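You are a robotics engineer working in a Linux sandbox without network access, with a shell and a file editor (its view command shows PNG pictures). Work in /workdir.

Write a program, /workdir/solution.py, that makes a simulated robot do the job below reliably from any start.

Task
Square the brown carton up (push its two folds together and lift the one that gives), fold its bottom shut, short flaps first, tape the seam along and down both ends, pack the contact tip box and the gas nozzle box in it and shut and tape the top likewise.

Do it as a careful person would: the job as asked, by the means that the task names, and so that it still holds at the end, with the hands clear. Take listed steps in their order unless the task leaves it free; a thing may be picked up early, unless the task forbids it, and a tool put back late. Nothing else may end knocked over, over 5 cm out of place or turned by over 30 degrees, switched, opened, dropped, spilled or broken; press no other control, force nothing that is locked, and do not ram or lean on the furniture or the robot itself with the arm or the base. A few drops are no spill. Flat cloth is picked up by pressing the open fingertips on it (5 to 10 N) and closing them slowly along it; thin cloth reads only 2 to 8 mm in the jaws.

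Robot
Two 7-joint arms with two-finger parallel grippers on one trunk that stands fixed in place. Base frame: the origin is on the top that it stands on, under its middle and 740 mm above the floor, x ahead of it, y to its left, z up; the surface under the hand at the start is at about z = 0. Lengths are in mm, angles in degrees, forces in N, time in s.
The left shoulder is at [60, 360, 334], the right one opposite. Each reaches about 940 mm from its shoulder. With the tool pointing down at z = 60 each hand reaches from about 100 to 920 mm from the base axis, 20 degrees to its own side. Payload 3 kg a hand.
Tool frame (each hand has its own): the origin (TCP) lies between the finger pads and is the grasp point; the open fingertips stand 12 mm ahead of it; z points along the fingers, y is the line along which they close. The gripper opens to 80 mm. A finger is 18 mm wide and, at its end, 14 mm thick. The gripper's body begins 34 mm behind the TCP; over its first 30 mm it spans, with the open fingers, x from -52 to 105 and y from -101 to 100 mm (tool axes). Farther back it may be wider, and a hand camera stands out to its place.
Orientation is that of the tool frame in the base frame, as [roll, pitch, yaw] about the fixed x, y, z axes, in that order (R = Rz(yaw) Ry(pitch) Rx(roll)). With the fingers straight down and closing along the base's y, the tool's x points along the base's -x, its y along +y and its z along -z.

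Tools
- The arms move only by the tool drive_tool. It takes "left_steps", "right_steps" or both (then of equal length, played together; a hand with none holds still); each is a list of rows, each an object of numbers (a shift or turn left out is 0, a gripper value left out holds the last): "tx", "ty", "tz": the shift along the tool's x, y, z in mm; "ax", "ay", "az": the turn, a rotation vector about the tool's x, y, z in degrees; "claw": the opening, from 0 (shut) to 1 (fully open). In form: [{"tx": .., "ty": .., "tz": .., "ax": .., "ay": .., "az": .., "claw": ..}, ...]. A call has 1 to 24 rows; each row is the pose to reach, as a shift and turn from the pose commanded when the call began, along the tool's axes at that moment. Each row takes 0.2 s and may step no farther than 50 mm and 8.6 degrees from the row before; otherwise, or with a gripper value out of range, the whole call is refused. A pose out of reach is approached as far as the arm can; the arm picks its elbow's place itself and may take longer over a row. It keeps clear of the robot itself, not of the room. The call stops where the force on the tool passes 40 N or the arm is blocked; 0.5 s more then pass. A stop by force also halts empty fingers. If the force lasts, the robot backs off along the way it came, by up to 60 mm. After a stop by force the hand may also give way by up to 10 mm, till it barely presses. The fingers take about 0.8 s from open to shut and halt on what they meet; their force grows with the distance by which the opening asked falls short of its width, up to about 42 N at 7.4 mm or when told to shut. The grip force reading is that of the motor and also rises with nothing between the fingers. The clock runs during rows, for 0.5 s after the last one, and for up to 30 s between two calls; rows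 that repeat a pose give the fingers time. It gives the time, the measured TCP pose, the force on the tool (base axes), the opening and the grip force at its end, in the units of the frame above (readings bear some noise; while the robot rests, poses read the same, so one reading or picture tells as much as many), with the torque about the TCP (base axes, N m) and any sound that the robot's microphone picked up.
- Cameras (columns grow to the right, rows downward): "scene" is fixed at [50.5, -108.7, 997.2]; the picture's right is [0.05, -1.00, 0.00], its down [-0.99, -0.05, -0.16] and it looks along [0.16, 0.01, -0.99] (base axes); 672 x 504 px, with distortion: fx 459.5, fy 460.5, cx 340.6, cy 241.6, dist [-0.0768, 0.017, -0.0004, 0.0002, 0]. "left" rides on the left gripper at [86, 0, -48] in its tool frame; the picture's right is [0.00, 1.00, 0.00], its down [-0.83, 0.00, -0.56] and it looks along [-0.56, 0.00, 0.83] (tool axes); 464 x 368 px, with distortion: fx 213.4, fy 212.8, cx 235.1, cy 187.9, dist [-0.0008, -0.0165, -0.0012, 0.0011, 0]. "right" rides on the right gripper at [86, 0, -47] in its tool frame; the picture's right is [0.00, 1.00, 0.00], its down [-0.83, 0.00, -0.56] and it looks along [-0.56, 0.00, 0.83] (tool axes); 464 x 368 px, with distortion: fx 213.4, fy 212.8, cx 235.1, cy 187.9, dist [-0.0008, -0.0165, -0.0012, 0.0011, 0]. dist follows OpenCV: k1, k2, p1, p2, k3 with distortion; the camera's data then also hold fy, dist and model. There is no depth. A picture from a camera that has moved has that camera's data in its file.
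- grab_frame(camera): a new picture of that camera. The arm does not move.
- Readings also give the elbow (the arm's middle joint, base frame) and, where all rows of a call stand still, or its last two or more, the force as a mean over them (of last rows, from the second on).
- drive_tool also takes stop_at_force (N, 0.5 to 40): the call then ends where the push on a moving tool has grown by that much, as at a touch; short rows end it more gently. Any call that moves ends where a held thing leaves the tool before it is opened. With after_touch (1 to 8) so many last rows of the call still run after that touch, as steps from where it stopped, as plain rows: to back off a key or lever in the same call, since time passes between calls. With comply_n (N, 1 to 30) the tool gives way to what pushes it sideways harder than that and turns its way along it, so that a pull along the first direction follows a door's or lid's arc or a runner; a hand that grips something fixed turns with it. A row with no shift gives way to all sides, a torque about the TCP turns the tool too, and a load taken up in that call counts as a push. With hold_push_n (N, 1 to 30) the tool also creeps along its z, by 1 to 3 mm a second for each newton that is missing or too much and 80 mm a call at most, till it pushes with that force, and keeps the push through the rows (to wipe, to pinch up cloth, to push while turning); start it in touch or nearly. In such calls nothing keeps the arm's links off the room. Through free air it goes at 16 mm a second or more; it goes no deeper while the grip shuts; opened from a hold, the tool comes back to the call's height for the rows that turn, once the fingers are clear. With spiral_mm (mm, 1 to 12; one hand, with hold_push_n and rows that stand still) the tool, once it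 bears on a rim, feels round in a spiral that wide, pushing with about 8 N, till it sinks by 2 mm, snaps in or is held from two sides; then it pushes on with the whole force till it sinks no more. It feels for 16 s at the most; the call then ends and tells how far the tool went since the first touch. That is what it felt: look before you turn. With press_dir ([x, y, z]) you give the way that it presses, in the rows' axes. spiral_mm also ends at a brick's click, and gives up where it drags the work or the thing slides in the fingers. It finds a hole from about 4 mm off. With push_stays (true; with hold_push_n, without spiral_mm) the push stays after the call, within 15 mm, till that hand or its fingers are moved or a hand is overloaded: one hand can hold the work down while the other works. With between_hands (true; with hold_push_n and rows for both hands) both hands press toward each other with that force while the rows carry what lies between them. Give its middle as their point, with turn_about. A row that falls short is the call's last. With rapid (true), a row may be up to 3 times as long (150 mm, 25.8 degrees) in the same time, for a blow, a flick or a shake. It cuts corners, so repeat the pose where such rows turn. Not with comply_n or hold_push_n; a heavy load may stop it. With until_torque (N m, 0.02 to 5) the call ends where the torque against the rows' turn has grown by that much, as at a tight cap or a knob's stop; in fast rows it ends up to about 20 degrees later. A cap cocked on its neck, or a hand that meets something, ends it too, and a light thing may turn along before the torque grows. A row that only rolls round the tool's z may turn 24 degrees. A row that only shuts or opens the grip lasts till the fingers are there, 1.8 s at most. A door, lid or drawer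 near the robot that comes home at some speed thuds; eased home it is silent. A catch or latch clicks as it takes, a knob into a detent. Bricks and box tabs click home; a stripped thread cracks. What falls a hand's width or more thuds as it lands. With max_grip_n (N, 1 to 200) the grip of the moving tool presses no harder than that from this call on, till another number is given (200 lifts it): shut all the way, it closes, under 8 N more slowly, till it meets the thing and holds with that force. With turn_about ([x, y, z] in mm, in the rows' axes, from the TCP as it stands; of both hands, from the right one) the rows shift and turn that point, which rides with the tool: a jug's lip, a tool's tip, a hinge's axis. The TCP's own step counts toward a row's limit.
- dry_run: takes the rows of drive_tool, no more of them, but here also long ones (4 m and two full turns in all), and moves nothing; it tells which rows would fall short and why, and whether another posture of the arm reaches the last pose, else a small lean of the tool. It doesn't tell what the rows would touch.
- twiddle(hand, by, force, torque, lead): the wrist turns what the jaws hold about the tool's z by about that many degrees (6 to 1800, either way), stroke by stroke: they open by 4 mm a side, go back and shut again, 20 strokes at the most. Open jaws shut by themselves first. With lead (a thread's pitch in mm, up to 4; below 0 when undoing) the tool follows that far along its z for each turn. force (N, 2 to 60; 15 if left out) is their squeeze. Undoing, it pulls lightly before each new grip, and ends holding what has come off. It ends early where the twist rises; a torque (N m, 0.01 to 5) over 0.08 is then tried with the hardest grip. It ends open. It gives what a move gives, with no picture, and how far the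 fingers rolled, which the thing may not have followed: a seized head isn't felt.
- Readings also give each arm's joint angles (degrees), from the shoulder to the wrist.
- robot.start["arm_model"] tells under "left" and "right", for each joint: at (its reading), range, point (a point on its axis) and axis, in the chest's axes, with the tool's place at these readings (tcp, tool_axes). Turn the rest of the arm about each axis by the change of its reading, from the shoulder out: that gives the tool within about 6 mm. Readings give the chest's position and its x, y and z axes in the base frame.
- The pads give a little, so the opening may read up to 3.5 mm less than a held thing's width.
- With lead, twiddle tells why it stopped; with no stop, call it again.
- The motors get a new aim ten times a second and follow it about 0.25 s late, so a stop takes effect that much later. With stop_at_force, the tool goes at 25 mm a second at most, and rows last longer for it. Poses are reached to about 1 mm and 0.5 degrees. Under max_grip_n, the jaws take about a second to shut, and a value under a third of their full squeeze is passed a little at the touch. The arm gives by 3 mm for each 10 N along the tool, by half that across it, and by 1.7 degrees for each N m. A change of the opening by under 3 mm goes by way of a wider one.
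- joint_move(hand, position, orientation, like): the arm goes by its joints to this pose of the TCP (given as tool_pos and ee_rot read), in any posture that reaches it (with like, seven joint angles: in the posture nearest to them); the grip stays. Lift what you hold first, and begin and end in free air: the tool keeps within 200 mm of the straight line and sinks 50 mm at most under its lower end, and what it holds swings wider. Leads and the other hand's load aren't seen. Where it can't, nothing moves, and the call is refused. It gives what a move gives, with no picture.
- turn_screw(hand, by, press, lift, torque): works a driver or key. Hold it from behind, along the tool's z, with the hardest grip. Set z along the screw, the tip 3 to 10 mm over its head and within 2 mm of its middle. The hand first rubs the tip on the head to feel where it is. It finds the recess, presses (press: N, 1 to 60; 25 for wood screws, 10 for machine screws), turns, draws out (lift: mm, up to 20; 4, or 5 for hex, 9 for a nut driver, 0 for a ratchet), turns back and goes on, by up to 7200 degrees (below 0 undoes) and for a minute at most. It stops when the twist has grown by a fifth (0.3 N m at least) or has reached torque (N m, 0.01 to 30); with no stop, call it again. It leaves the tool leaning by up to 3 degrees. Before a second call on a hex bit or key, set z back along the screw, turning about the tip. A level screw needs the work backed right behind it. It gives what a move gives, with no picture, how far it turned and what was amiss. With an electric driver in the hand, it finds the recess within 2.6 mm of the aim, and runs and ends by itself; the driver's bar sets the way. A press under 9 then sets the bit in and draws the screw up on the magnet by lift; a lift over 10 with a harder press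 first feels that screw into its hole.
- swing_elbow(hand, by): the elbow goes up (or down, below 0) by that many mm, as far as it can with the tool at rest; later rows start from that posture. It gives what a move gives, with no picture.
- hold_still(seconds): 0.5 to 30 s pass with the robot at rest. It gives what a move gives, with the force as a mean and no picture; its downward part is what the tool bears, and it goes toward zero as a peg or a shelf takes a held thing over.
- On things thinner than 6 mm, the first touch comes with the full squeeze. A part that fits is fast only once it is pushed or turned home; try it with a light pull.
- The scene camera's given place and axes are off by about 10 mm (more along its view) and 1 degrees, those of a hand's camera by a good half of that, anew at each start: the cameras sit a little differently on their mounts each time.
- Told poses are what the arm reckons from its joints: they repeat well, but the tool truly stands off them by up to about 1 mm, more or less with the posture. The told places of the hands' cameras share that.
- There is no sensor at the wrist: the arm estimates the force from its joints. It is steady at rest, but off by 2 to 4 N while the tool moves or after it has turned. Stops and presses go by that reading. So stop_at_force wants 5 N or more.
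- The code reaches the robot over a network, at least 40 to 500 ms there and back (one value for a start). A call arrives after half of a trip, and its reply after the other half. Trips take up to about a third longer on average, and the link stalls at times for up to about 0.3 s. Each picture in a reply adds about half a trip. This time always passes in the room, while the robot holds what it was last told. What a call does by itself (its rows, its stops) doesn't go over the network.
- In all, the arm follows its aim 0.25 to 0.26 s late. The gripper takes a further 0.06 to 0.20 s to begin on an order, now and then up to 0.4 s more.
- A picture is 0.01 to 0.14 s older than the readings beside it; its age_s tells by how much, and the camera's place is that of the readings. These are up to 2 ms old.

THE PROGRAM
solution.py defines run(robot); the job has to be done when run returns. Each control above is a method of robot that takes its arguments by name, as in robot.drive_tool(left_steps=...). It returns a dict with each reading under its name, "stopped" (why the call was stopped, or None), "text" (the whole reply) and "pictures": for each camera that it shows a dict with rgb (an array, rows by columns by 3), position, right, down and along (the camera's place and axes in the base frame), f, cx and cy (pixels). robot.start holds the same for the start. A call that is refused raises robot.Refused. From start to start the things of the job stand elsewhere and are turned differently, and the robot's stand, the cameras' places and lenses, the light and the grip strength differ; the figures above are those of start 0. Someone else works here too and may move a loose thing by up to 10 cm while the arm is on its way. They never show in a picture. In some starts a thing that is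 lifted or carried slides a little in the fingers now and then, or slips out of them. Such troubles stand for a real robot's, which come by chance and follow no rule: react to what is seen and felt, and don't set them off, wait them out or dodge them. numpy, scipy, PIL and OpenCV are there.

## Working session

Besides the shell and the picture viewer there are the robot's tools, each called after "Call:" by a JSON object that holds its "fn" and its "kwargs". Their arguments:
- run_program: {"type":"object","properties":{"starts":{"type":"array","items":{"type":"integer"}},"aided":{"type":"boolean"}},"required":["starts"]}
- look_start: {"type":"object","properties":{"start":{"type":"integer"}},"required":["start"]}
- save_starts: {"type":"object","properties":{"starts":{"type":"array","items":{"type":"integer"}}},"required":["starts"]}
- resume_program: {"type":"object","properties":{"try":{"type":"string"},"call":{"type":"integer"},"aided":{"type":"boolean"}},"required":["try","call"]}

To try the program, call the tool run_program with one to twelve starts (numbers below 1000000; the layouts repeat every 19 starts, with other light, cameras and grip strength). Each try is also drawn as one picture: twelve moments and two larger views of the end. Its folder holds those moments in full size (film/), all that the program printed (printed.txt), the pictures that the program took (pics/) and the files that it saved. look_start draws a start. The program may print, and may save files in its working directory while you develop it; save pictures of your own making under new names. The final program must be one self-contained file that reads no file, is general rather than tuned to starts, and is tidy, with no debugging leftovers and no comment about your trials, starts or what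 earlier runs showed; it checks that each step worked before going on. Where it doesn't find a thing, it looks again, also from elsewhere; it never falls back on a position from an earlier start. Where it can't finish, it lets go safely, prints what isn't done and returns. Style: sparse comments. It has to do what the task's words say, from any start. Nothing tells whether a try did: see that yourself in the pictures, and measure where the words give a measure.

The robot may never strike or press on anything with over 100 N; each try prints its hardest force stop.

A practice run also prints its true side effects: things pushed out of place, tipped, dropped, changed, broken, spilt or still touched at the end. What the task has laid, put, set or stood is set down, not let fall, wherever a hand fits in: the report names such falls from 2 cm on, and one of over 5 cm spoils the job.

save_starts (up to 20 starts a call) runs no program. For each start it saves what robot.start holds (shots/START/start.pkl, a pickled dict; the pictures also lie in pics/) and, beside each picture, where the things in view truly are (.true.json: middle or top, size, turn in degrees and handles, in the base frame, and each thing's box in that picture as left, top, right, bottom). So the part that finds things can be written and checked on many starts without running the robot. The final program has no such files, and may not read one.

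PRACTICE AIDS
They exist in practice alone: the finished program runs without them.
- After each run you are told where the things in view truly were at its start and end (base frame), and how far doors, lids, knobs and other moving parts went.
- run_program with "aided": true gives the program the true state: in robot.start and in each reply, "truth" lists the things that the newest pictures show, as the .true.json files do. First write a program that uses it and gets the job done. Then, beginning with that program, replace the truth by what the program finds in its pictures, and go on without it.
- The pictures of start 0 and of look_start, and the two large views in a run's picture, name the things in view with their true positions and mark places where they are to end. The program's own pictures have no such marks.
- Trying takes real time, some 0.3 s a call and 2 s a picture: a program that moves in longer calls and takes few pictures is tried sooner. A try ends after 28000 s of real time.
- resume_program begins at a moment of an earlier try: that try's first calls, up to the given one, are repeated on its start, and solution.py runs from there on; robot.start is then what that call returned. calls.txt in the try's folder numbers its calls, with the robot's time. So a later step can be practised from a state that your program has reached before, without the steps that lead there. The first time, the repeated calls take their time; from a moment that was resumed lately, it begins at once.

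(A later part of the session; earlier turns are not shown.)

```bash
cd /workdir; cat src/a_motion.py src/b_arms.py
```

```text
import numpy as np
import cv2
from scipy.optimize import least_squares
from scipy.spatial.transform import Rotation

inv = np.linalg.inv
ARMS = ('left', 'right')
SIDE = {'left': 1, 'right': -1}
OTHER = {'left': 'right', 'right': 'left'}


class Trouble(Exception):
    pass


# ---------------------------------------------------------------- poses

def tr(x=0, y=0, z=0):
    T = np.eye(4)
    T[:3, 3] = x if np.ndim(x) else (x, y, z)
    return T


def rot(vec):
    T = np.eye(4)
    T[:3, :3] = Rotation.from_rotvec(vec, degrees=True).as_matrix()
    return T


def rx(a):
    return rot([a, 0, 0])


def ry(a):
    return rot([0, a, 0])


def rz(a):
    return rot([0, 0, a])


def sin(a):
    return np.sin(np.radians(a))


def cos(a):
    return np.cos(np.radians(a))


def wrap(a, period=360):
    return (a + period / 2) % period - period / 2


def heading(T):
    return np.degrees(np.arctan2(T[1, 0], T[0, 0]))


def place(x, y, yaw):
    return tr(x, y, 0) @ rz(yaw)


def carry(T, points):
    return np.asarray(points, float) @ T[:3, :3].T + T[:3, 3]


def down(p, yaw, tilt=0, at=(0, 0, 0)):
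    """Fingers down, camera facing yaw, hand leaning that way by tilt, tool point `at` on p."""
    return tr(p) @ rz(yaw) @ ry(180 + tilt) @ tr(-np.array(at, float))


def turn_of(T):
    return Rotation.from_matrix(T[:3, :3]).as_rotvec(degrees=True)


def gap(A, B):
    return np.linalg.norm(A[:3, 3] - B[:3, 3]), np.linalg.norm(turn_of(inv(A) @ B))


def mix(A, B, s):
    T = A @ rot(turn_of(inv(A) @ B) * s)
    T[:3, 3] = A[:3, 3] + (B[:3, 3] - A[:3, 3]) * s
    return T


def listed(w):
    return w if isinstance(w, list) else [w]


def rows_of(ways, step, turn):
    """Cuts the arms' waypoint lists into synchronous rows; the first waypoint is left out."""
    n = max(map(len, ways.values()))
    ways = {a: w + w[-1:] * (n - len(w)) for a, w in ways.items()}
    rows = {a: [] for a in ways}
    for i in range(n - 1):
        gaps = [gap(w[i], w[i + 1]) for w in ways.values()]
        m = 1 + int(max(max(d / step, t / turn) for d, t in gaps) - 1e-6)
        for a, w in ways.items():
            rows[a] += [mix(w[i], w[i + 1], k / m) for k in range(1, m + 1)]
    return rows


# ---------------------------------------------------------------- kinematics

LOW = np.array([-164, -99, -164, 6, -164, -33, -209.])
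HIGH = np.array([164, 99, 164, 174, 164, 179, 119.])
REST = np.array([-5, -15, 0, 125, 0, 70, -5.])
LINKS = ((0, 334, 0), (0, 0, -1), (0, 316, 1), (82.5, 0, 1), (-82.5, 384, -1), (0, 0, 1), (88, 0, 1))
FLANGE = tr(0, 0, 207) @ rz(180)


def shoulder(arm):
    return np.array([60, 360 * SIDE[arm], 334.])


def senses(arm):
    m = -SIDE[arm]
    return np.array([m, 1, m, -1, m, -1, m])


def frames(arm, Q):
    """The seven joint frames and the tool frame, for any stack of joint readings."""
    q = np.radians(Q) * senses(arm) + [0, 0, 0, 0, 0, np.pi, 0]
    T, out = tr(60, 360 * SIDE[arm], 0), []
    for i, (a, d, sa) in enumerate(LINKS):
        c, s, ca = np.cos(q[..., i]), np.sin(q[..., i]), 1 - abs(sa)
        A = np.zeros(q.shape[:-1] + (4, 4))
        A[..., 0, 0], A[..., 0, 1], A[..., 0, 3] = c, -s, a
        A[..., 1, 0], A[..., 1, 1], A[..., 1, 2], A[..., 1, 3] = s * ca, c * ca, -sa, -d * sa
        A[..., 2, 0], A[..., 2, 1], A[..., 2, 2], A[..., 2, 3] = s * sa, c * sa, ca, d * ca
        A[..., 3, 3] = 1
        T = T @ A
        out.append(T)
    return np.stack(out + [T @ FLANGE], -3)


def postures(arm, T, step=6):
    """All joint solutions for a tool pose, sampled over the last joint."""
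    m = -SIDE[arm]
    t = np.radians(np.arange(LOW[6] + 3, HIGH[6], step) * m)
    z7 = T[:3, 2]
    x6 = np.outer(np.sin(t), T[:3, 1]) - np.outer(np.cos(t), T[:3, 0])
    D = shoulder(arm) - (T[:3, 3] - 207 * z7 - 88 * x6)
    upper, fore = np.hypot(316, 82.5), np.hypot(384, 82.5)
    out = []
    with np.errstate(invalid='ignore', divide='ignore'):
        inner = np.arccos((upper ** 2 + fore ** 2 - (D * D).sum(1)) / (2 * upper * fore))
        q4 = np.pi + np.arctan2(82.5, 316) + np.arctan2(82.5, 384) - inner
        c4, s4 = np.cos(q4)[:, None], np.sin(q4)[:, None]
        u, w = 82.5 - 82.5 * c4 + 316 * s4, 384 + 316 * c4 + 82.5 * s4
        dx, dy = (D * x6).sum(1), -D @ z7
        for wrist in (1, -1):
            q6 = np.arctan2(dx, dy) + wrist * np.arccos(-w[:, 0] / np.hypot(dx, dy))
            c6, s6 = np.cos(q6)[:, None], np.sin(q6)[:, None]
            z5, x5 = s6 * x6 - c6 * z7, c6 * x6 + s6 * z7
            x4 = (D + w * z5) / u
            q5 = np.arctan2(-(x4 * np.cross(z5, x5)).sum(1), (x4 * x5).sum(1))
            z3, x3 = c4 * z5 - s4 * x4, c4 * x4 + s4 * z5
            for lean in (1, -1):
                q1 = np.arctan2(lean * z3[:, 1], lean * z3[:, 0])
                q2 = lean * np.arccos(np.clip(z3[:, 2], -1, 1))
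                z2 = np.stack([-np.sin(q1), np.cos(q1), 0 * q1], 1)
                q3 = np.arctan2((x3 * z2).sum(1), (x3 * np.cross(z2, z3)).sum(1))
                j6 = (1.5 * np.pi - q6) % (2 * np.pi) - np.pi / 2
                out.append(np.degrees(np.stack([q1 * m, q2, q3 * m, q4, q5 * m, j6, t * m], 1)))
    Q = np.concatenate(out)
    return Q[((Q >= LOW) & (Q <= HIGH)).all(1)]


def track(arm, Q, path):
    """How the joints follow a tool path from each posture in Q: (postures, rows, 7)."""
    Q, out = np.array(Q, float, ndmin=2), []
    for T in path:
        for _ in range(2):
            F = frames(arm, Q)
            axes = F[:, :7, :3, 2] * senses(arm)[:, None]
            Jt = np.concatenate([np.cross(axes, F[:, 7:, :3, 3] - F[:, :7, :3, 3]) / 1000, axes], -1)
            miss = Rotation.from_matrix(T[:3, :3] @ np.swapaxes(F[:, 7, :3, :3], 1, 2)).as_rotvec()
            e = np.c_[(T[:3, 3] - F[:, 7, :3, 3]) / 1000, miss]
            step = Jt @ np.linalg.solve(np.swapaxes(Jt, 1, 2) @ Jt + 1e-5 * np.eye(6), e[..., None])
            Q = Q + np.degrees(step[..., 0])
        out.append(Q)
    return np.stack(out, 1)


def leeway(Q):
    return np.minimum(Q - LOW, HIGH - Q).min(-1)


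# Spheres on the links: frame, centre, radius. From WRIST on they ride with the tool; from HAND on they are the gripper.
BALLS = np.array(
    [(2, 0, 0, -230, 62), (2, 0, 0, -160, 62), (2, 0, 0, -90, 62), (2, 30, 20, -30, 62), (3, 0, 0, -40, 60),
     (3, 0, 0, 40, 60), (3, -60, 60, 10, 60), (4, 0, 0, -280, 60), (4, 0, 10, -220, 58), (4, 0, 55, -165, 40),
     (4, 0, 80, -110, 36), (4, 0, 90, -55, 38), (4, 0, 75, 0, 52), (5, 0, 0, 0, 52), (5, 45, 0, 5, 50),
     (6, 0, 0, -36, 48), (6, 0, 0, 10, 50), (6, 0, 0, 60, 46), (7, 0, 0, -112, 42), (7, -58, 0, -124, 30)]
    + [(7, 0, y, -62, 31) for y in (-72, -36, 0, 36, 72)]
    + [(7, -38, 0, -62, 21), (7, 90, 0, -58, 20), (7, 55, 0, -84, 14), (7, 0, 47, -6, 18), (7, 0, -47, -6, 18)], float)
FORE, WRIST, HAND = 7, 15, 18
STUMP = np.array([(0, 0, 0, -284, 90), (0, 0, 0, -224, 82), (0, 0, 0, -150, 70), (0, 0, -32, -80, 64), (0, 0, -72, 0, 62),
                  (1, 0, 0, 72, 62), (1, 0, -80, 32, 62)], float)


def balls(arm, Q, load=(), table=BALLS):
    B = np.vstack([table] + [(7, *b) for b in load])
    frame, centre = B[:, 0].astype(int), np.c_[B[:, 1:4], np.ones(len(B))]
    if arm == 'left':
        centre[np.arange(len(B)), 1 + frame % 2] *= np.where(frame < 7, -1, 1)
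    return np.einsum('...ij,...j->...i', frames(arm, Q)[..., frame, :3, :], centre), B[:, 4]


def to_segment(C, a, b):
    a = np.array(a, float)
    d = np.array(b) - a
    t = np.clip((C - a) @ d / (d @ d + 1e-9), 0, 1)
    return np.linalg.norm(C - a - t[..., None] * d, axis=-1)


def to_box(C, T, half):
    q = np.abs((C - T[:3, 3]) @ T[:3, :3]) - half
    return np.linalg.norm(np.maximum(q, 0), axis=-1) + np.minimum(q.max(-1), 0)


def apart(C, R, D, S):
    """Least distance between two sets of spheres."""
    d2 = (C * C).sum(-1)[..., :, None] + (D * D).sum(-1)[..., None, :] - 2 * C @ np.swapaxes(D, -1, -2)
    return (np.sqrt(np.maximum(d2, 0)) - R[:, None] - S).min((-1, -2))
# ---------------------------------------------------------------- moving

POSTS = (((0, 0, 0), (0, 0, 40), 55), ((-100, 0, 98), (45, 0, 98), 30), ((0, 0, 0), (-170, 0, 1000), 30),
         ((-15, 360, 20), (60, 360, 20), 100), ((-15, -360, 20), (60, -360, 20), 100))


class Arms:
    """Plans and makes the moves. `room` and `things` are the boxes to keep clear of."""

    def __init__(self, robot):
        self.robot, self.now = robot, robot.start
        self.aim = {a: self.pose(a) for a in ARMS}
        self.load, self.shunned = {a: [] for a in ARMS}, {a: [] for a in ARMS}
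        self.room, self.things, self.target = {}, {}, None
        self.bounds = np.array([[-300, -700], [740, 700.]])
        self.rng = np.random.default_rng(0)

    def pose(self, arm):
        T = tr(self.now[arm + '_tool_pos'])
        T[:3, :3] = Rotation.from_euler('xyz', self.now[arm + '_ee_rot'], degrees=True).as_matrix()
        return T

    def joints(self, arm):
        return np.array(self.now[arm + '_joint angles'], float)

    def force(self, arm):
        return np.array(self.now[arm + '_ft_force'], float)

    def width(self, arm):
        return self.now[arm + '_grip_width']

    def lag(self, arm):
        """How far the tool is held back from its aim (base axes)."""
        return self.pose(arm)[:3, 3] - self.aim[arm][:3, 3]

    def clearance(self, arm, Q, working=False, other=True):
        """Least distance to everything else; a working hand may touch the table and its target."""
        C, R = balls(arm, Q, self.load[arm])
        n = HAND if working else len(R)
        d = np.minimum(C[..., :2] - self.bounds[0], self.bounds[1] - C[..., :2]).min(-1)
        for a, b, radius in POSTS:
            d = np.minimum(d, to_segment(C, a, b) - radius)
        for box in self.room.values():
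            d = np.minimum(d, to_box(C, *box))
        d[..., :n] = np.minimum(d[..., :n], C[..., :n, 2])
        for name, boxes in self.things.items():
            m = WRIST if working and name == self.target else len(R)
            for box in boxes:
                d[..., :m] = np.minimum(d[..., :m], to_box(C[..., :m, :], *box) + 20 * (np.arange(m) >= n))
        d = np.minimum((d - R).min(-1), apart(C[..., 13:, :], R[13:], C[..., :3, :], R[:3]))
        d = np.minimum(d, apart(C[..., 9:, :], R[9:], *balls(arm, Q, table=STUMP)) - 18)
        q = self.joints(OTHER[arm])
        d = np.minimum(d, apart(C, R, *balls(OTHER[arm], q, table=STUMP)) - 22)
        return np.minimum(d, apart(C, R, *balls(OTHER[arm], q, self.load[OTHER[arm]])) - 8) if other else d

    def merit(self, arm, P, other):
        """Worst of joint leeway (degrees) and clearance (in 2 mm) along tracked paths."""
        jump = np.abs(np.diff(P, axis=1, prepend=P[:, :1])).max((1, 2))
        return np.minimum(np.minimum(leeway(P).min(1), (44 - jump) / 2.5), self.clearance(arm, P, True, other).min(1) / 2)

    def options(self, arm, path, other):
        """Joint paths along a tool path, the best first."""
        Q = postures(arm, path[0])
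        if len(Q):
            Q = Q[(leeway(Q) > 1) & (self.clearance(arm, Q, True, other) > -20)]
        q = self.joints(arm)
        d, t = gap(self.aim[arm], path[0])
        if d < 400 and t < 120:
            lead = track(arm, q, rows_of({arm: [self.aim[arm], path[0]]}, 30, 8)[arm])
            if leeway(lead).min() > 1:
                Q = np.vstack([Q, lead[:, -1]])
        if not len(Q):
            return np.zeros(0), np.zeros((0, len(path), 7))
        P = track(arm, Q, path)
        miss = np.abs(frames(arm, P)[..., 7, :3, 3] - np.array(path)[:, :3, 3]).max((1, 2))
        merit = np.where(miss < 3, self.merit(arm, P, other), -50)
        value = np.minimum(merit, 12 + merit / 10) - np.abs(P[:, 0] - q).max(1) / 90 * np.clip(merit / 12, 0, 1)
        for bad in self.shunned[arm]:
            value -= 8 * (np.abs(P[:, 0] - bad).max(1) < 25)
        order = np.argsort(-value)[:40]
        return value[order] + 1, P[order]

    def choose(self, ways):
        """The postures from which the arms can best follow these ways together, and their worth."""
        rows = rows_of({a: w[:1] + w for a, w in ways.items()}, 30, 9)
        found = {a: self.options(a, rows[a], len(ways) == 1) for a in ways}
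        if not all(len(v) for v, _ in found.values()):
            return -99, None
        if len(ways) == 1:
            (arm, (value, P)), = found.items()
            return value[0], {arm: P[0]}
        (lv, LP), (rv, RP) = found['left'], found['right']
        (LC, LR), (RC, RR) = balls('left', LP, self.load['left']), balls('right', RP, self.load['right'])
        best = (-99, 0, 0)
        for i in range(len(lv)):
            if lv[i] + 3 < best[0]:
                break
            room = np.minimum(apart(LC[i, :, :WRIST], LR[:WRIST], RC, RR),
                              apart(LC[i], LR, RC[:, :, :WRIST], RR[:WRIST])).min(1) / 2
            value = np.minimum(np.minimum(rv, lv[i]), room) + (np.minimum(rv, 14) + min(lv[i], 14)) / 10
            best = max(best, (value.max(), i, value.argmax()))
        return best[0] - 1, {'left': LP[best[1]], 'right': RP[best[2]]}

    def free(self, arm, A, B, ends):
        """What share of each straight joint move from A to B stays clear; less is asked near the two ends."""
        A, B = np.broadcast_arrays(np.array(A, ndmin=2), np.array(B, ndmin=2))
        n = int(np.abs(A - B).max() / 5) + 1
        share, live = np.zeros(len(A)), np.arange(len(A))
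        for first in range(1, n + 1, 4):
            s = np.arange(first, min(first + 4, n + 1)) / n
            L = A[live, None] + (B - A)[live, None] * s[:, None]
            need = np.full(L.shape[:2], 30.)
            for q, have in ends:
                need = np.minimum(need, have - 3 + np.abs(L - q).max(-1) / 3)
            count = np.cumprod(self.clearance(arm, L) >= need, 1).sum(1)
            share[live] = (first - 1 + count) / n
            live = live[count == len(s)]
            if not len(live):
                break
        return share

    def exits(self, arm, q, ends):
        """Clear ways out of a posture on which the tool rises and draws away from its shoulder."""
        T, found = frames(arm, q)[7], []
        out = (T[:3, 3] - shoulder(arm)) * [1, 1, 0]
        out /= np.linalg.norm(out)
        for way in ((0, 0, 1), out + (0, 0, 1), out + (0, 0, .3), (1, 0, .4), -T[:3, 2]):
            P = np.vstack([q, track(arm, q, [tr(np.array(way) * d) @ T for d in range(25, 201, 25)])[0, 1::2]])
            n = np.cumprod((self.free(arm, P[:-1], P[1:], ends) == 1) & (leeway(P[1:]) > 3)).sum()
            found += [list(P[:k + 1]) for k in range(1, n + 1)]
        return found

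    def route(self, arm, goal):
        """Joint waypoints to the goal, from two random trees that grow toward each other."""
        start = self.joints(arm)
        ends = [(q, self.clearance(arm, q)) for q in (start, goal)]
        if self.free(arm, start, goal, ends)[0] == 1:
            return [start, goal]
        weight = np.array([1, 1.5, 1, 1.5, .5, .5, .3])
        trees = [[[q]] + self.exits(arm, q, ends) for q in (start, goal)]
        for spread in (0, 20, 30, 30, 40, 40, 50, 50, 60, 60, 70, 70, 70):
            for tree in trees if spread else ():
                roots = [tree[i * (i % 4 > 0)] for i in self.rng.integers(len(tree), size=120)]
                A = np.array([r[-1] for r in roots])
                B = A + (REST - A) * self.rng.uniform(-1, 1, (len(A), 1)).clip(0) * [.6, 1, 1, 1, 1, 1, .2]
                B = np.clip(B + self.rng.uniform(-1, 1, A.shape) * spread / weight.clip(.6), LOW + 8, HIGH - 8)
                share = self.free(arm, A, B, ends)
                tree += [r + [a + (b - a) * s] for r, a, b, s in zip(roots, A, B, share) if s > .3]
            tips = [np.array([r[-1] for r in tree]) for tree in trees]
            cost = [np.array([np.linalg.norm(np.diff(r, axis=0) * weight, axis=1).sum() for r in t]) for t in trees]
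            total = (cost[0][:, None] + cost[1]) * 15 / max(spread, 15)
            total += np.linalg.norm((tips[0][:, None] - tips[1]) * weight, axis=-1)
            total *= self.rng.uniform(1, 1 + spread / 50, total.shape)
            I, J = np.unravel_index(np.argsort(total, axis=None)[:300], total.shape)
            ok = self.free(arm, tips[0][I], tips[1][J], ends) == 1
            if ok.any():
                way, short = trees[0][I[ok.argmax()]] + trees[1][J[ok.argmax()]][::-1], [start]
                while len(way) > 1:
                    seen = self.free(arm, way[0], way[1:], ends) == 1
                    way = way[1 + max(np.flatnonzero(seen), default=0):]
                    short.append(way[0])
                return short
        return None

    def swing(self, arm, A, B):
        """One straight joint move, in pieces if the robot will not take it whole; False if it ends elsewhere."""
        span = np.abs(B - A).max()
        P = frames(arm, A + (B - A) * np.linspace(0, 1, 12)[:, None])[:, 7]
        p = P[:, :3, 3]
        if to_segment(p, p[0], p[-1]).max() < 150 and min(p[0, 2], p[-1, 2]) - p[:, 2].min() < 35:
            angles = Rotation.from_matrix(P[-1, :3, :3]).as_euler('xyz', degrees=True)
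            try:
                self.now = self.robot.joint_move(hand=arm, position=p[-1].tolist(), orientation=angles.tolist(),
                                                 like=B.tolist())
                self.aim[arm] = P[-1] if gap(P[-1], self.pose(arm))[0] < 4 else self.pose(arm)
                span = 0
            except self.robot.Refused:
                if span < 30:
                    self.drive(**{arm: list(P[2::3])})
                    span = 0
        if span:
            return self.swing(arm, A, (A + B) / 2) and self.swing(arm, self.joints(arm), B)
        if self.now['stopped']:
            raise Trouble(f'the {arm} arm ran into something')
        return np.abs(self.joints(arm) - B).max() < 15

    def reach(self, arm, goal):
        """Takes the arm to a posture through free air."""
        for _ in range(4):
            if np.abs(self.joints(arm) - goal).max() < 1:
                return True
            way = self.route(arm, goal)
            if way is None:
                return False
            if all(self.swing(arm, self.joints(arm), B) for B in way[1:]):
                return True
        return False

    def enter(self, goals):
        """Takes the arms to these postures, the one with more room first; a posture that fails is shunned."""
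        for arm in sorted(goals, key=lambda a: -self.clearance(a, goals[a])):
            other = OTHER[arm]
            blocked = self.clearance(arm, goals[arm]) < min(20, self.clearance(arm, goals[arm], other=False))
            if blocked and np.abs(self.joints(other) - goals.get(other, REST)).max() > 15 or not self.reach(arm, goals[arm]):
                if not (self.reach(other, REST) and self.reach(arm, goals[arm]) and self.reach(other, goals.get(other, REST))):
                    self.shunned[arm].append(goals[arm])
                    return False
        return True

    def select(self, write, variants, enough=11):
        """The variant of a script that the arms follow best, its worth and their joint paths.

        A script is a list of stages, each the arguments of a drive or a check to call; the first gives the start."""
        found = [(None, -99, None)]
        for variant in variants:
            script = write(*variant)
            ways = {a: [script[0][a]] for a in ARMS if a in script[0]}
            for stage in script[1:]:
                if not callable(stage):
                    parts = {a: listed(stage.get(a, w[-1])) for a, w in ways.items()}
                    for a, part in parts.items():
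                        ways[a] += part + part[-1:] * (max(map(len, parts.values())) - len(part))
            found.append((variant, *self.choose(ways)))
            if found[-1][1] > enough:
                break
        return max(found, key=lambda f: f[1])

    def perform(self, write, variants, enough=11):
        """Plays the best variant, written anew after each check; None if a check or a drive fails."""
        for _ in range(4):
            variant, worth, plan = self.select(write, variants, enough)
            if worth < -2:
                raise Trouble('the arms cannot follow the planned move')
            script = write(*variant)
            if 'claw' in script[0]:
                self.drive(claw=script[0]['claw'], **{a: self.aim[a] for a in plan})
            if self.enter({a: P[0] for a, P in plan.items()}):
                break
        else:
            raise Trouble('no free way for the arms')
        self.shunned = {a: [] for a in ARMS}
        for i in range(1, len(script)):
            if not (script[i]() if callable(script[i]) else self.drive(**script[i])):
                if not callable(script[i]) and not self.now['stopped']:
                    self.shunned = {a: [plan[a][0]] if a in plan else [] for a in ARMS}
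                return None
            if callable(script[i]):
                script = write(*variant)
        return variant

    def drive(self, step=40, turn=8, claw=None, dwell=0, **more):
        """Drives left= and/or right= through their waypoints; False if stopped on the way."""
        ways = {a: more.pop(a) for a in ARMS if a in more}
        rows = rows_of({a: [self.aim[a]] + listed(w) for a, w in ways.items()}, step, turn)
        rows = {a: r + r[-1:] * dwell for a, r in rows.items()}
        for i in range(0, max(map(len, rows.values())), 24):
            steps = {}
            for a, r in rows.items():
                moves = [inv(self.aim[a]) @ T for T in r[i:i + 24]]
                grip = {} if claw is None else {'claw': (claw[a] if isinstance(claw, dict) else claw) / 80}
                steps[a + '_steps'] = [dict(zip(('tx', 'ty', 'tz', 'ax', 'ay', 'az'),
                                                np.r_[D[:3, 3], turn_of(D)].tolist()), **grip) for D in moves]
            self.now = self.robot.drive_tool(**steps, **more)
            for a, r in rows.items():
                self.aim[a] = r[i:i + 24][-1]
            if self.now['stopped'] or any(gap(self.pose(a), self.aim[a])[0] > 20 for a in rows):
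                self.aim.update({a: self.pose(a) for a in rows})
                return 'stop_at_force' in more
        return True

    def grip(self, arm, width, **more):
        self.drive(claw=width, **{arm: self.aim[arm]}, **more)
        return self.width(arm)
```

```bash
cd /workdir; cat src/c_vision.py src/d_eyes.py
```

```text
# ---------------------------------------------------------------- seeing

CAMERAS = ('scene', 'left', 'right')
CELL = 4


def ramp(x, low, high):
    return np.clip((x - low) / (high - low), 0, 1)


def colours(rgb):
    """How much each pixel looks like each material, with the bench as the white balance."""
    red, green, blue = np.moveaxis(100 * np.log(cv2.GaussianBlur(rgb, (0, 0), .9) + 6), 2, 0)
    warm, tint = (red - blue) / 2, green - (red + blue) / 2
    bench = np.array([-2.5, 12])
    for _ in range(4):
        near = (np.abs(warm - bench[0]) < 9) & (tint > .6 * bench[1]) & (tint < 26)
        if near.mean() < .04:
            break
        bench = np.median(warm[near][::5]), np.clip(np.median(tint[near][::5]), 8, 18)
    warm -= bench[0] + 2.5
    plain = ramp(np.abs(warm + 2), 15, 9)
    kinds = {'bench': plain * ramp(tint, .35 * bench[1], .7 * bench[1]) * ramp(tint, 36, 28),
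             'card': ramp(warm, 10, 17) * ramp(tint, -16, -8) * ramp(tint, 38, 28),
             'red': ramp(tint, -12, -24) * ramp(warm, 12, 26), 'warmth': warm,
             'yellow': ramp(tint - .45 * warm, -1, 4) * ramp(warm, 14, 24), 'blue': ramp(warm, -20, -34)}
    kinds['card'] *= 1 - kinds['yellow'] * ramp(tint, 12, 18)
    white = ramp(warm, 22, 14) * (1 - kinds['bench']) * ramp(green, 425, 460)
    kinds.update(flat=kinds['card'] * ramp(warm, 48, 38), roll=np.minimum(kinds['card'] + kinds['red'], 1),
                 paper=1 - kinds['bench'], ground=np.maximum(kinds['bench'], kinds['card'] * ramp(warm, 48, 38)))
    kinds.update({k + ' box': np.minimum(kinds[k] + white, 1) for k in ('blue', 'yellow')})
    return {k: v.astype(np.float32) for k, v in kinds.items()}


def sample(image, u, mode=cv2.INTER_LINEAR):
    grid = u.astype(np.float32).reshape(-1, u.shape[-2], 2)
    values = cv2.remap(image, grid, None, mode, borderMode=cv2.BORDER_REPLICATE)
    return values.reshape(u.shape[:-1] + image.shape[2:])


class View:
    """A picture, with the correction of its camera's mount and the depth at which the robot hides things."""

    def __init__(self, camera, picture, mount, centres, radii):
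        self.camera, self.picture, self.mount = camera, picture, mount
        self.told = np.eye(4)
        self.told[:3] = np.transpose([picture[k] for k in ('right', 'down', 'along', 'position')])
        rgb = np.asarray(picture['rgb'], np.float32)
        self.rgb, self.kinds, self.size = cv2.GaussianBlur(rgb, (0, 0), .7), colours(rgb), np.array(rgb.shape[1::-1])
        self.focus = np.array([picture['f'], picture.get('fy', picture['f'])])
        self.middle = np.array([picture['cx'], picture['cy']])
        self.lens = np.array(picture.get('dist', np.zeros(5)), float)
        grid = np.stack(np.meshgrid(*[np.arange(0., n + 6, 6) for n in self.size]), -1)
        rays = np.dstack([(grid - self.middle) / self.focus, np.ones(grid.shape[:2])])
        C = carry(inv(self.pose()), centres)
        along = rays / np.linalg.norm(rays, axis=2, keepdims=True) @ C.T
        far = (C * C).sum(1)
        hit = (far - along ** 2 < radii ** 2) & (along > 0) & (far > (radii + 15) ** 2)
        self.depth = np.where(hit, along, 1e4).min(2).astype(np.float32)

    def pose(self):
        return self.told @ tr(self.mount[:3]) @ rot(self.mount[3:])

    def pixels(self, C):
        x, y = np.moveaxis(C[..., :2] / np.maximum(C[..., 2:], 1), -1, 0)
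        k1, k2, p1, p2, k3 = self.lens
        r = np.minimum(x * x + y * y, 2.5)
        g = 1 + r * (k1 + r * (k2 + r * k3))
        bent = np.stack([x * g + 2 * p1 * x * y + p2 * (r + 2 * x * x), y * g + p1 * (r + 2 * y * y) + 2 * p2 * x * y], -1)
        return np.clip(bent * self.focus + self.middle, -999, 9999)

    def project(self, points):
        """Pixels of these points, how far they are, and which of them are in plain view."""
        C = carry(inv(self.pose()), points)
        u, far = self.pixels(C), np.sqrt((C * C).sum(-1))
        inside = (C[..., 2] > 10) & (np.minimum(u[..., 0], u[..., 1]) > 2) & (u[..., 0] < self.size[0] - 3) & (u[..., 1] < self.size[1] - 3)
        return u, far, inside & (sample(self.depth, u / 6, cv2.INTER_NEAREST) > far)


def rectangle(length, width, x=0, y=0):
    return np.array([(1, 1), (-1, 1), (-1, -1), (1, -1)]) * (length / 2, width / 2) + (x, y)


def disc(radius, x=0, y=0, n=32):
    return np.c_[cos(np.arange(n) * 360 / n), sin(np.arange(n) * 360 / n)] * radius + (x, y)


class Prism:
    """A convex upright part of a thing, with points along its edges and the two faces that meet at each."""

    def __init__(self, kind, plan, low, high, step=7):
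        self.kind, self.plan, self.low, self.high = kind, plan, low, high
        sides = np.roll(plan, -1, 0) - plan
        out = np.c_[sides[:, 1], -sides[:, 0], 0 * sides[:, 0]] / np.linalg.norm(sides, axis=1)[:, None]
        self.normals = np.vstack([out, (0, 0, -1), (0, 0, 1)])
        self.offsets = np.r_[(out[:, :2] * plan).sum(1), -low, high]
        rows = []
        for i, (a, b) in enumerate(zip(plan, plan + sides)):
            for A, B, other in (((*a, low), (*b, low), -2), ((*a, high), (*b, high), -1), ((*a, low), (*a, high), (i - 1) % len(plan))):
                d = np.subtract(B, A)
                n = int(round(np.linalg.norm(d) / step))
                rows += [(A + d * (k + .5) / n, d / np.linalg.norm(d), out[i], self.normals[other]) for k in range(n)]
        self.points, self.tangents, self.first, self.second = np.reshape(rows, (-1, 4, 3)).transpose(1, 0, 2)

    def entry(self, eye, rays):
        """How far each ray goes before it enters the part."""
        slope = rays @ self.normals.T
        t = (self.offsets - self.normals @ eye) / np.where(np.abs(slope) < 1e-9, 1e-9, slope)
        near, far = np.where(slope < 0, t, -1e9).max(1), np.where(slope < 0, 1e9, t).min(1)
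        return np.where((near < far) & (far > 0), near, np.inf)


def contour(view, parts, T):
    """The points of a thing's outline that this view shows: each with its way along, its way out and its part."""
    eye, found = carry(inv(T), view.pose()[:3, 3]), []
    for k, part in enumerate(parts):
        to_eye = eye - part.points
        a, b = (part.first * to_eye).sum(1, keepdims=True), (part.second * to_eye).sum(1, keepdims=True)
        keep = (a * b < 0)[:, 0]
        out = (part.first * np.abs(b) + part.second * np.abs(a))[keep]
        out /= np.linalg.norm(out, axis=1, keepdims=True)
        far = np.linalg.norm(to_eye[keep], axis=1, keepdims=True)
        rays = out * 2.5 / view.focus[0] - to_eye[keep] / far
        clear = np.ones(len(rays), bool)
        for other in parts:
            if other is not part:
                clear &= other.entry(eye, rays) > (1e8 if other.kind == part.kind else far[:, 0] - 6)
        found.append(np.c_[part.points[keep], part.tangents[keep], out, np.full(len(out), k)][clear])
    found = np.vstack(found)
    return found[view.project(carry(T, found[:, :3]))[2]] if len(found) else found


def measure(view, parts, T, points, reach):
    """For outline points: the picture's normal, the way to the best edge along it, and that edge's strength."""
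    u, along, out = (view.project(carry(T, points[:, :3] + d))[0] for d in (0, points[:, 3:6], points[:, 6:9]))
    normal = (along - u)[:, ::-1] * (1, -1)
    normal /= np.linalg.norm(normal, axis=1, keepdims=True) * np.sign((normal * (out - u)).sum(1, keepdims=True)) + 1e-9
    steps = np.arange(-int(reach) - 4, int(reach) + 5.)
    line = u[:, None] + steps[:, None] * normal[:, None]
    fits = np.zeros((len(u), len(steps) - 6))
    for k in np.unique(points[:, 9]).astype(int):
        kind, mine = parts[k].kind, points[:, 9] == k
        inner = sample(view.kinds[kind], line[mine])
        outer = sample(view.kinds['ground'], line[mine]) if 'box' in kind else 1 - inner
        fits[mine] = np.maximum(inner[:, :-6], inner[:, 1:-5]) * np.maximum(outer[:, 6:], outer[:, 5:-1])
    rgb = sample(view.rgb, line)
    change = rgb[:, 4:-2] - rgb[:, 2:-4]
    change = np.linalg.norm(change - .6 * change.mean(2, keepdims=True), axis=2)
    worth = (np.sqrt(change) * fits * np.exp(-(steps[3:-3] / reach) ** 2))[:, 1:-1]
    worth *= (change[:, 1:-1] >= change[:, 2:]) & (change[:, 1:-1] > change[:, :-2])
    i, best = np.arange(len(u)), worth.argmax(1) + 1
    a, b, c = (change[i, best + d] for d in (-1, 0, 1))
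    offset = steps[3 + best] + np.clip((c - a) / (2 * (2 * b - a - c) + 1e-6), -.5, .5)
    return normal, offset, ramp(fits[i, best], .2, .6) * (worth.max(1) > 0)


def fit(views, parts, frame, spread, knowledge=None, reaches=(12, 9, 6, 4, 3, 3)):
    """Moves a thing, whose pose is frame(values), till its outline lies on the pictures' edges.

    With knowledge (the information matrix of the mounts) it corrects the mounts too. It returns the values, the share
    and number of outline points that found an edge, and the mounts' change with their new information matrix."""
    n, m = len(spread), 6 * len(CAMERAS)
    size = n + m + len(views)
    prior = np.diag(np.r_[1 / np.square(spread), np.full(m, 1e6), np.full(len(views), 2)])
    if knowledge is not None:
        prior[n:n + m, n:n + m] = knowledge
    x, before = np.zeros(size), [v.mount for v in views]
    for reach in reaches:
        H, g, met, count = prior.copy(), -prior @ x, 0, 0
        T = frame(x[:n])
        moved = np.array([frame(x[:n] + d) for d in np.eye(n) * .1])
        for k, view in enumerate(views):
            at = n + 6 * CAMERAS.index(view.camera)
            view.mount = before[k] + x[at:at + 6]
            points = contour(view, parts, T)
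            if len(points) < 4:
                continue
            normal, offset, strength = measure(view, parts, T, points, reach)
            offset -= x[n + m + k]
            back = inv(view.pose())
            C = carry(back @ T, points[:, :3])
            shifted = [carry(back @ M, points[:, :3]) for M in moved] + [C - d * .1 for d in np.eye(3)]
            shifted += [C - np.cross(d, C) * np.radians(.1) for d in np.eye(3)]
            J = np.zeros((len(C), size))
            J[:, np.r_[:n, at:at + 6]] = ((view.pixels(np.array(shifted)) - view.pixels(C)) * normal).sum(2).T * 10
            J[:, n + m + k] = 1
            weight = strength / (1 + (offset / (reach / 2.5)) ** 2) ** 2
            length = np.linalg.norm(view.focus) / np.median(C[:, 2])
            weight *= min(1, length) * min(1, 100 / len(C))
            H, g = H + (J.T * weight) @ J, g + J.T @ (weight * offset)
            met, count = met + (strength * (np.abs(offset) < 1.8)).sum() * min(1, length), count + len(C) * min(1, length)
        x += np.linalg.solve(H, g)
    for view, mount in zip(views, before):
        view.mount = mount
    return x[:n], met / (count + 3), count, x[n:n + m], inv(inv(H)[n:n + m, n:n + m])


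class Chart:
    """The pictures laid on the bench as seen from above."""

    def __init__(self, views, low, high):
        self.views, self.low, self.layers = views, np.array(low), {}
        self.cells = np.stack(np.meshgrid(*map(np.arange, low, high, (CELL, CELL)), indexing='ij'), -1).astype(np.float32)

    def layer(self, z):
        if z not in self.layers:
            self.layers[z] = [v.project(np.dstack([self.cells, np.full(self.cells.shape[:2], z)])) for v in self.views]
        return self.layers[z]

    def evidence(self, kind, low, high, unseen=0):
        """From -1 to 1: whether that material fills the column between these heights."""
        total, weights = .02 * unseen, .02
        for view, (u, far, seen), (top, _, top_seen) in zip(self.views, self.layer(low), self.layer(high)):
            share = np.minimum(np.where(seen, sample(view.kinds[kind], u), 1), np.where(top_seen, sample(view.kinds[kind], top), 1))
            weight = (seen | top_seen) * np.minimum(view.focus[0] / far, 1) ** 2
            total, weights = total + weight * (2 * share - 1), weights + weight
        return (total / weights).astype(np.float32)

    def match(self, terms, yaws, bonus=0):
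        """The best pose for terms of (evidence, plan, weight of the plan's surround), and its score."""
        best = (-9, None)
        for yaw in yaws:
            score = bonus
            for evidence, plan, surround in terms:
                corners = plan @ rz(yaw)[:2, :2].T / CELL
                r = int(np.abs(corners).max()) + 5
                inner = cv2.fillConvexPoly(np.zeros((2 * r + 1,) * 2, np.uint8), ((corners[:, ::-1] + r) * 16).astype(np.int32), 1, 8, 4)
                ring = cv2.dilate(inner, np.ones((7, 7), np.uint8)) - inner
                kernel = inner / inner.sum() - surround * ring / ring.sum()
                score = score + cv2.filter2D(evidence, -1, kernel, borderType=cv2.BORDER_CONSTANT) / (1 + surround) / len(terms)
            i = np.unravel_index(score.argmax(), score.shape)
            if score[i] > best[0]:
                best = (score[i], place(*self.cells[i], yaw))
        return best[::-1]
# ---------------------------------------------------------------- finding things

CARTON, GUN = 'brown carton', 'red tape gun'
BOXES = ('contact tip box', 'gas nozzle box')
SIZE = {BOXES[0]: (70, 45, 28), BOXES[1]: (90, 35, 35), GUN: (307, 125, 58), CARTON: (340, 233, 13)}
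GUN_PARTS = [(33, 7, 106, 106, 56), (-88, -18, 130, 24, 44), (115, -35, 80, 56, 54)]
RIM = {'bottom up': 162, 'upright': 94}
SHAPES = {BOXES[0]: [Prism('blue box', rectangle(70, 45), 0, 28, 4)], BOXES[1]: [Prism('yellow box', rectangle(90, 35), 0, 35, 4)],
          GUN: [Prism('roll', disc(55, 33, 7), 4, 52, 3), Prism('red', disc(38, 33, 7), 51, 54, 3),
                Prism('red', rectangle(125, 22, -90, -18), 14, 44, 5)]}
LOOKOUTS = [[(380, 230, 430, -10, 20), (400, 250, 430, -10, 10)], [(460, 470, 400, 190, 5), (430, 450, 420, 180, 5)],
            [(400, 200, 400, 215, 0), (430, 220, 420, 200, 0)]]


def outline(name):
    return np.array([(x, y, 0) for x in (-1, -.5, 0, .5, 1) for y in (-1, 0, 1)]) * SIZE[name] / 2


def shear(axis, by):
    T = np.eye(4)
    T[0, axis] = np.radians(by)
    return T


class Eyes(Arms):
    def __init__(self, robot):
        super().__init__(robot)
        self.at, self.stance, self.flaps, self.bottom, self.skew = {}, 'flat', np.zeros(4), 0, 0
        self.work, self.views, self.edge = place(300, 110, 90), [], 750
        self.mounts = np.zeros((len(CAMERAS), 6))
        self.knowledge = np.diag(1 / np.square([6, 6, 10, .7, .7, .7] + [3.5, 3.5, 4, .45, .45, .45] * 2))

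    def note(self, name, pose):
        size = SIZE[name]
        if name == CARTON and self.stance != 'flat':
            size = (208, 233, 148) if self.stance == 'lying' else (208, 148, RIM[self.stance] + 71 * cos(self.flaps.min()))
        self.at[name] = pose
        parts = GUN_PARTS if name == GUN else [(0, 0, *size)]
        self.things[name] = [(pose @ tr(x, y, size[2] / 2), np.array(size) / 2) for x, y, *size in parts]

    def obstacles(self, but):
        """Points on the bench that belong to something else."""
        ring = np.c_[disc(1, n=18), np.zeros(18)]
        points = [ring * 52] + [shoulder(a) * [1, 1, 0] + ring * 85 for a in ARMS] + [self.clutter]
        return np.vstack(points + [carry(self.at[n], outline(n)) for n in self.things if n != but])

    def on_bench(self, p, margin):
        return p[0] < self.edge - margin

    def body(self):
        """Spheres that cover the robot as it stands."""
        found = [np.c_[np.linspace(a, b, n), np.full(n, r)] for (a, b, r), n in zip(POSTS, (2, 4, 30, 2, 2))]
        for arm in ARMS:
            half = self.width(arm) / 2
            fingers = [(7, 0, s * (half + y), z, r) for s in (1, -1) for y, z, r in ((7, 3, 13), (11, -11, 14), (17, -26, 16))]
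            found.append(np.column_stack(balls(arm, self.joints(arm), table=np.vstack([BALLS[:-2], STUMP, fingers]))))
        found = np.vstack(found)
        return found[:, :3], found[:, 3]

    def look(self, *cameras):
        self.views = []
        for camera in cameras:
            picture = self.robot.grab_frame(camera=camera)['pictures'][camera]
            self.views.append(View(camera, picture, self.mounts[CAMERAS.index(camera)], *self.body()))
        return self.views

    def shape(self, name):
        """A thing's parts; of a carton with bent flaps only the walls count, and the room above them is left open."""
        if name != CARTON:
            return SHAPES[name]
        if self.stance == 'flat':
            return [Prism('flat', rectangle(336, 233), 1, 12)]
        if self.stance == 'lying':
            return [Prism('card', rectangle(208, 233), 0, 148)]
        plan, rim = rectangle(208, 148), RIM[self.stance]
        if self.flaps.max() == 0:
            return [Prism('card', plan, 0, rim + 70)]
        return [Prism('card', plan, 0, rim - 4), Prism('card', plan, rim - 4, rim + 80, 1e3)]

    def rough(self, name, chart, near):
        """Where a thing stands on the chart, to a few millimetres."""
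        parts = [p for p in self.shape(name) if len(p.points)]
        terms = [(chart.evidence(p.kind, p.low, p.high), p.plan, .5) for p in parts]
        bonus = 0 if near is None else -np.linalg.norm(chart.cells - near[:2, 3], axis=2) / 2000
        if name in BOXES:
            for kind, blur, enough in ((parts[0].kind[:-4], 5, .1), ('ground', 14, .35)):
                share = cv2.GaussianBlur(chart.evidence(kind, 15, 15, -1), (0, 0), blur) / 2 + .5
                bonus = bonus + ramp(share, 0, enough) - 1
        yaws = range(0, 360, 6) if name == GUN else range(0, 180, 6 if name in BOXES else 3)
        if name == CARTON and self.stance != 'flat':
            yaws = heading(near) + np.arange(-45, 46, 3)
        return chart.match(terms, yaws, bonus)

    def refine(self, name, views, pose, learn):
        """Fits a thing to the pictures: its pose, its skew, and how well it fits."""
        boxy = name == CARTON and self.stance != 'flat'
        frame = lambda x: pose @ place(*x[:3]) @ shear(1 + (self.stance == 'lying'), x[3])
        x, share, count, change, knowledge = fit(views, self.shape(name), frame, (40, 40, 20, 6 if boxy else .01), self.knowledge)
        if learn and share > .6 and count > 60:
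            self.mounts += change.reshape(-1, 6)
            self.knowledge = knowledge
        return pose @ place(*x[:3]), x[3], share * min(1, count / 20)

    def slot_side(self, views, pose):
        """The flat carton's frame, turned so that the slots in its upper layer lie toward -x."""
        dark = np.zeros(2)
        points = np.array([[(s * 30 + x, y, 12) for x in np.arange(-16, 17, 2.)] for s in (-1, 1) for y in (-104, -88, -72, -56, 56, 72, 88, 104)])
        for view in views:
            u, _, seen = view.project(carry(pose, points))
            level = np.log(sample(view.rgb, u).sum(2) + 10)
            whole = seen.all(1) & (sample(view.kinds['flat'], u).mean(1) > .6)
            dark += ((np.median(level, 1) - level[:, 4:-4].min(1)) * whole).reshape(2, -1).sum(1)
        return pose @ rz(180 * (dark[1] > dark[0]))

    def find(self, name, views, chart=None):
        """Notes where these pictures show a thing; False if they do not."""
        near = self.at.get(name)
        if chart is None:
            reach = 130 + max(SIZE[name]) / 2
            chart = Chart(views, near[:2, 3] - reach, near[:2, 3] + reach)
        pose, score = self.rough(name, chart, near)
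        guesses = [pose] if near is None or gap(near, pose)[0] < 6 else [pose, near]
        pose, _, share = max((self.refine(name, views, T, False) for T in guesses), key=lambda f: f[2])
        self.debug = score, share
        if share < .5:
            return False
        if name == CARTON:
            pose, self.skew, _ = self.refine(name, views, pose, True)
        if near is not None and name != GUN and gap(near, pose)[1] > 90:
            pose = pose @ rz(180)
        if name == CARTON and self.stance == 'flat' and near is None:
            pose = self.slot_side(views, pose)
        self.note(name, pose)
        return True

    def spot(self, name, *cameras):
        return self.find(name, self.look(*cameras))

    def flap_angles(self):
        """For each flap, the least angle at which no picture shows the background through it."""
        angles = np.zeros(4)
        spots = np.stack(np.meshgrid(np.linspace(-1, 1, 13), (45, 55, 65), np.arange(0, 66, 5)), -1).reshape(-1, 14, 3)
        across, inward, up = spots[..., 0], spots[..., 1] * sin(spots[..., 2]), spots[..., 1] * cos(spots[..., 2])
        for k, (turn, out, half, foot) in enumerate(((0, 100, 62, -4), (180, 100, 62, -4), (90, 70, 94, 0), (-90, 70, 94, 0))):
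            T = self.at[CARTON] @ shear(1, self.skew) @ rz(turn) @ tr(0, 0, RIM[self.stance] + foot)
            through = 0
            for view in self.views:
                u, _, seen = view.project(carry(T, np.dstack([out - inward, across * half, up])))
                through = np.maximum(through, (seen & (sample(view.kinds['card'], u) < .3)).sum(0))
            angles[k] = 5 * np.r_[through < 2, True].argmax()
        return angles

    def spot_hold(self, arm, name, hold):
        """The hold as it is now, from how the hand's camera sees the tape roll; None if it does not."""
        if name != GUN:
            return hold
        views, found = self.look(arm), []
        for x, z, droop in ((0, 0, 0), (0, 0, 10), (0, 0, 22), (0, -12, 0), (0, -12, 15), (10, 0, 0), (-10, 0, 0)):
            slip = lambda v: tr(hold[:3, 3]) @ tr(x + v[0], v[3], z + v[1]) @ ry(droop + v[2]) @ tr(-hold[:3, 3])
            values, share = fit(views, SHAPES[GUN][:2], lambda v: self.pose(arm) @ inv(hold) @ slip(v), (20, 20, 20, 1.5), None,
                                (40, 25, 15, 9, 6, 4, 3))[:2]
            found.append((share, inv(slip(values * (1, 1, 1, 0))) @ hold))
            if share > .7:
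                break
        share, hold = max(found, key=lambda f: f[0])
        self.debug = share
        return hold if share > .45 else None

    def lookout(self, k):
        for arm in ARMS:
            side = SIDE[arm]
            self.perform(lambda x, y, z, yaw, tilt: [{arm: down([x, y * side, z], yaw * side, tilt), 'claw': 80}], LOOKOUTS[k], 6)
        return self.look(*CAMERAS)

    def chart_bench(self, chart):
        """Notes the bench's edges, the walls behind them, the leaflet's stand and what else lies about."""
        free = chart.evidence('bench', 0, 0)
        xs, ys = chart.cells[:, 0, 0], chart.cells[0, :, 1]
        deep = xs[(free[:, np.abs(ys) < 600] > .5).mean(1) > .2]
        self.edge = deep.max()
        wide = ys[(free[(xs > 0) & (xs < self.edge)] > 0).mean(0) > .25]
        self.bounds = np.array([[-350 if deep.min() > -150 else -280, wide.min()], [self.edge if self.edge > 600 else 800, wide.max()]])
        beyond = self.edge + 420 if self.edge < 600 else -550
        for y in self.bounds[:, 1]:
            if abs(y) < 830:
                self.room[f'wall fittings {y}'] = (tr(beyond, y, 300), np.array([300, 150, 400]))
        terms = [(chart.evidence('paper', 0, 0), rectangle(130, 420, -29), .8)]
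        terms += [(chart.evidence('paper', 200, 200) / 3, rectangle(40, 420, 52), 0)]
        terms += [(chart.evidence('card', 100, 100, -1) + 1, rectangle(130, 380, -20), 0)]
        vacant = to_box(np.dstack([chart.cells, 0 * free]), self.at[CARTON], np.array(SIZE[CARTON]) / 2) > 100
        stand, score = max((chart.match(terms, a + np.arange(-32, 33, 3), vacant * (xs[:, None] * cos(a) > 150) - 1.) for a in (0, 180)),
                           key=lambda f: f[1])
        self.debug = stand, score
        if score > .25:
            self.room['leaflet'] = (stand @ tr(0, 0, 128) @ ry(36), np.array([8, 215, 160]))
        clear = sum(chart.layer(0)[i][2] * sample(v.kinds['bench'], chart.layer(0)[i][0]) for i, v in enumerate(chart.views)) > .7
        taken = cv2.morphologyEx(np.uint8(~clear), cv2.MORPH_OPEN, np.ones((4, 4), np.uint8)) > 0
        points = np.c_[chart.cells[::3, ::3][taken[::3, ::3]], np.zeros(taken[::3, ::3].sum())]
        keep = (points[:, 0] > 0) & (points[:, 0] < self.edge - 20) & (np.abs(points[:, 1]) < 650)
        keep &= np.min([np.linalg.norm(points[:, :2] - (x, y), axis=1) - r for x, y, r in ((0, 0, 80), (40, 360, 120), (40, -360, 120))], 0) > 0
        for name in self.things:
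            keep &= to_box(points, self.at[name], np.array(SIZE[name]) / 2) > 25
        self.clutter = points[keep]

    def survey(self):
        """Looks the bench over from high up and notes all that is on it."""
        self.room['unseen'] = (tr(500, 0, 130), np.array([330, 900, 130]))
        views = [v for k in range(len(LOOKOUTS)) for v in self.lookout(k) if v.camera != 'scene' or k == 1]
        for name in (CARTON, GUN, *BOXES):
            if name in (CARTON, GUN):
                chart = Chart(views, (-460, -860), (800, 860))
            if not self.find(name, views, chart):
                self.search(name)
        self.chart_bench(chart)
        del self.room['unseen']

    def search(self, name):
        """Looks for a thing all over the bench, from here and from the lookouts."""
        for k in (None, 2, 0, 1):
            views = self.look(*CAMERAS) if k is None else self.lookout(k)
            if self.find(name, views, Chart(views, (-200, -760), (self.edge + 40, 760))):
                return
        raise Trouble(f'cannot see the {name}')

    def view_script(self, arm, turn, far):
        T = self.at[CARTON]
        high = {'flat': 230, 'lying': 300, 'bottom up': 340, 'upright': 290}[self.stance]
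        return [{arm: tr(T[:3, 3]) @ rz(SIDE[arm] * turn) @ down([far, 0, high], 180, -10), 'claw': 80}]

    def watch(self):
        """Looks at the carton from both sides."""
        for arm in sorted(ARMS, key=lambda a: np.linalg.norm(self.aim[a][:2, 3] - self.at[CARTON][:2, 3])):
            self.perform(self.view_script, [(arm, turn, far) for turn, far in ((60, 220), (45, 220), (75, 200), (45, 280))], 6)
        if not self.spot(CARTON, *CAMERAS):
            self.search(CARTON)
```

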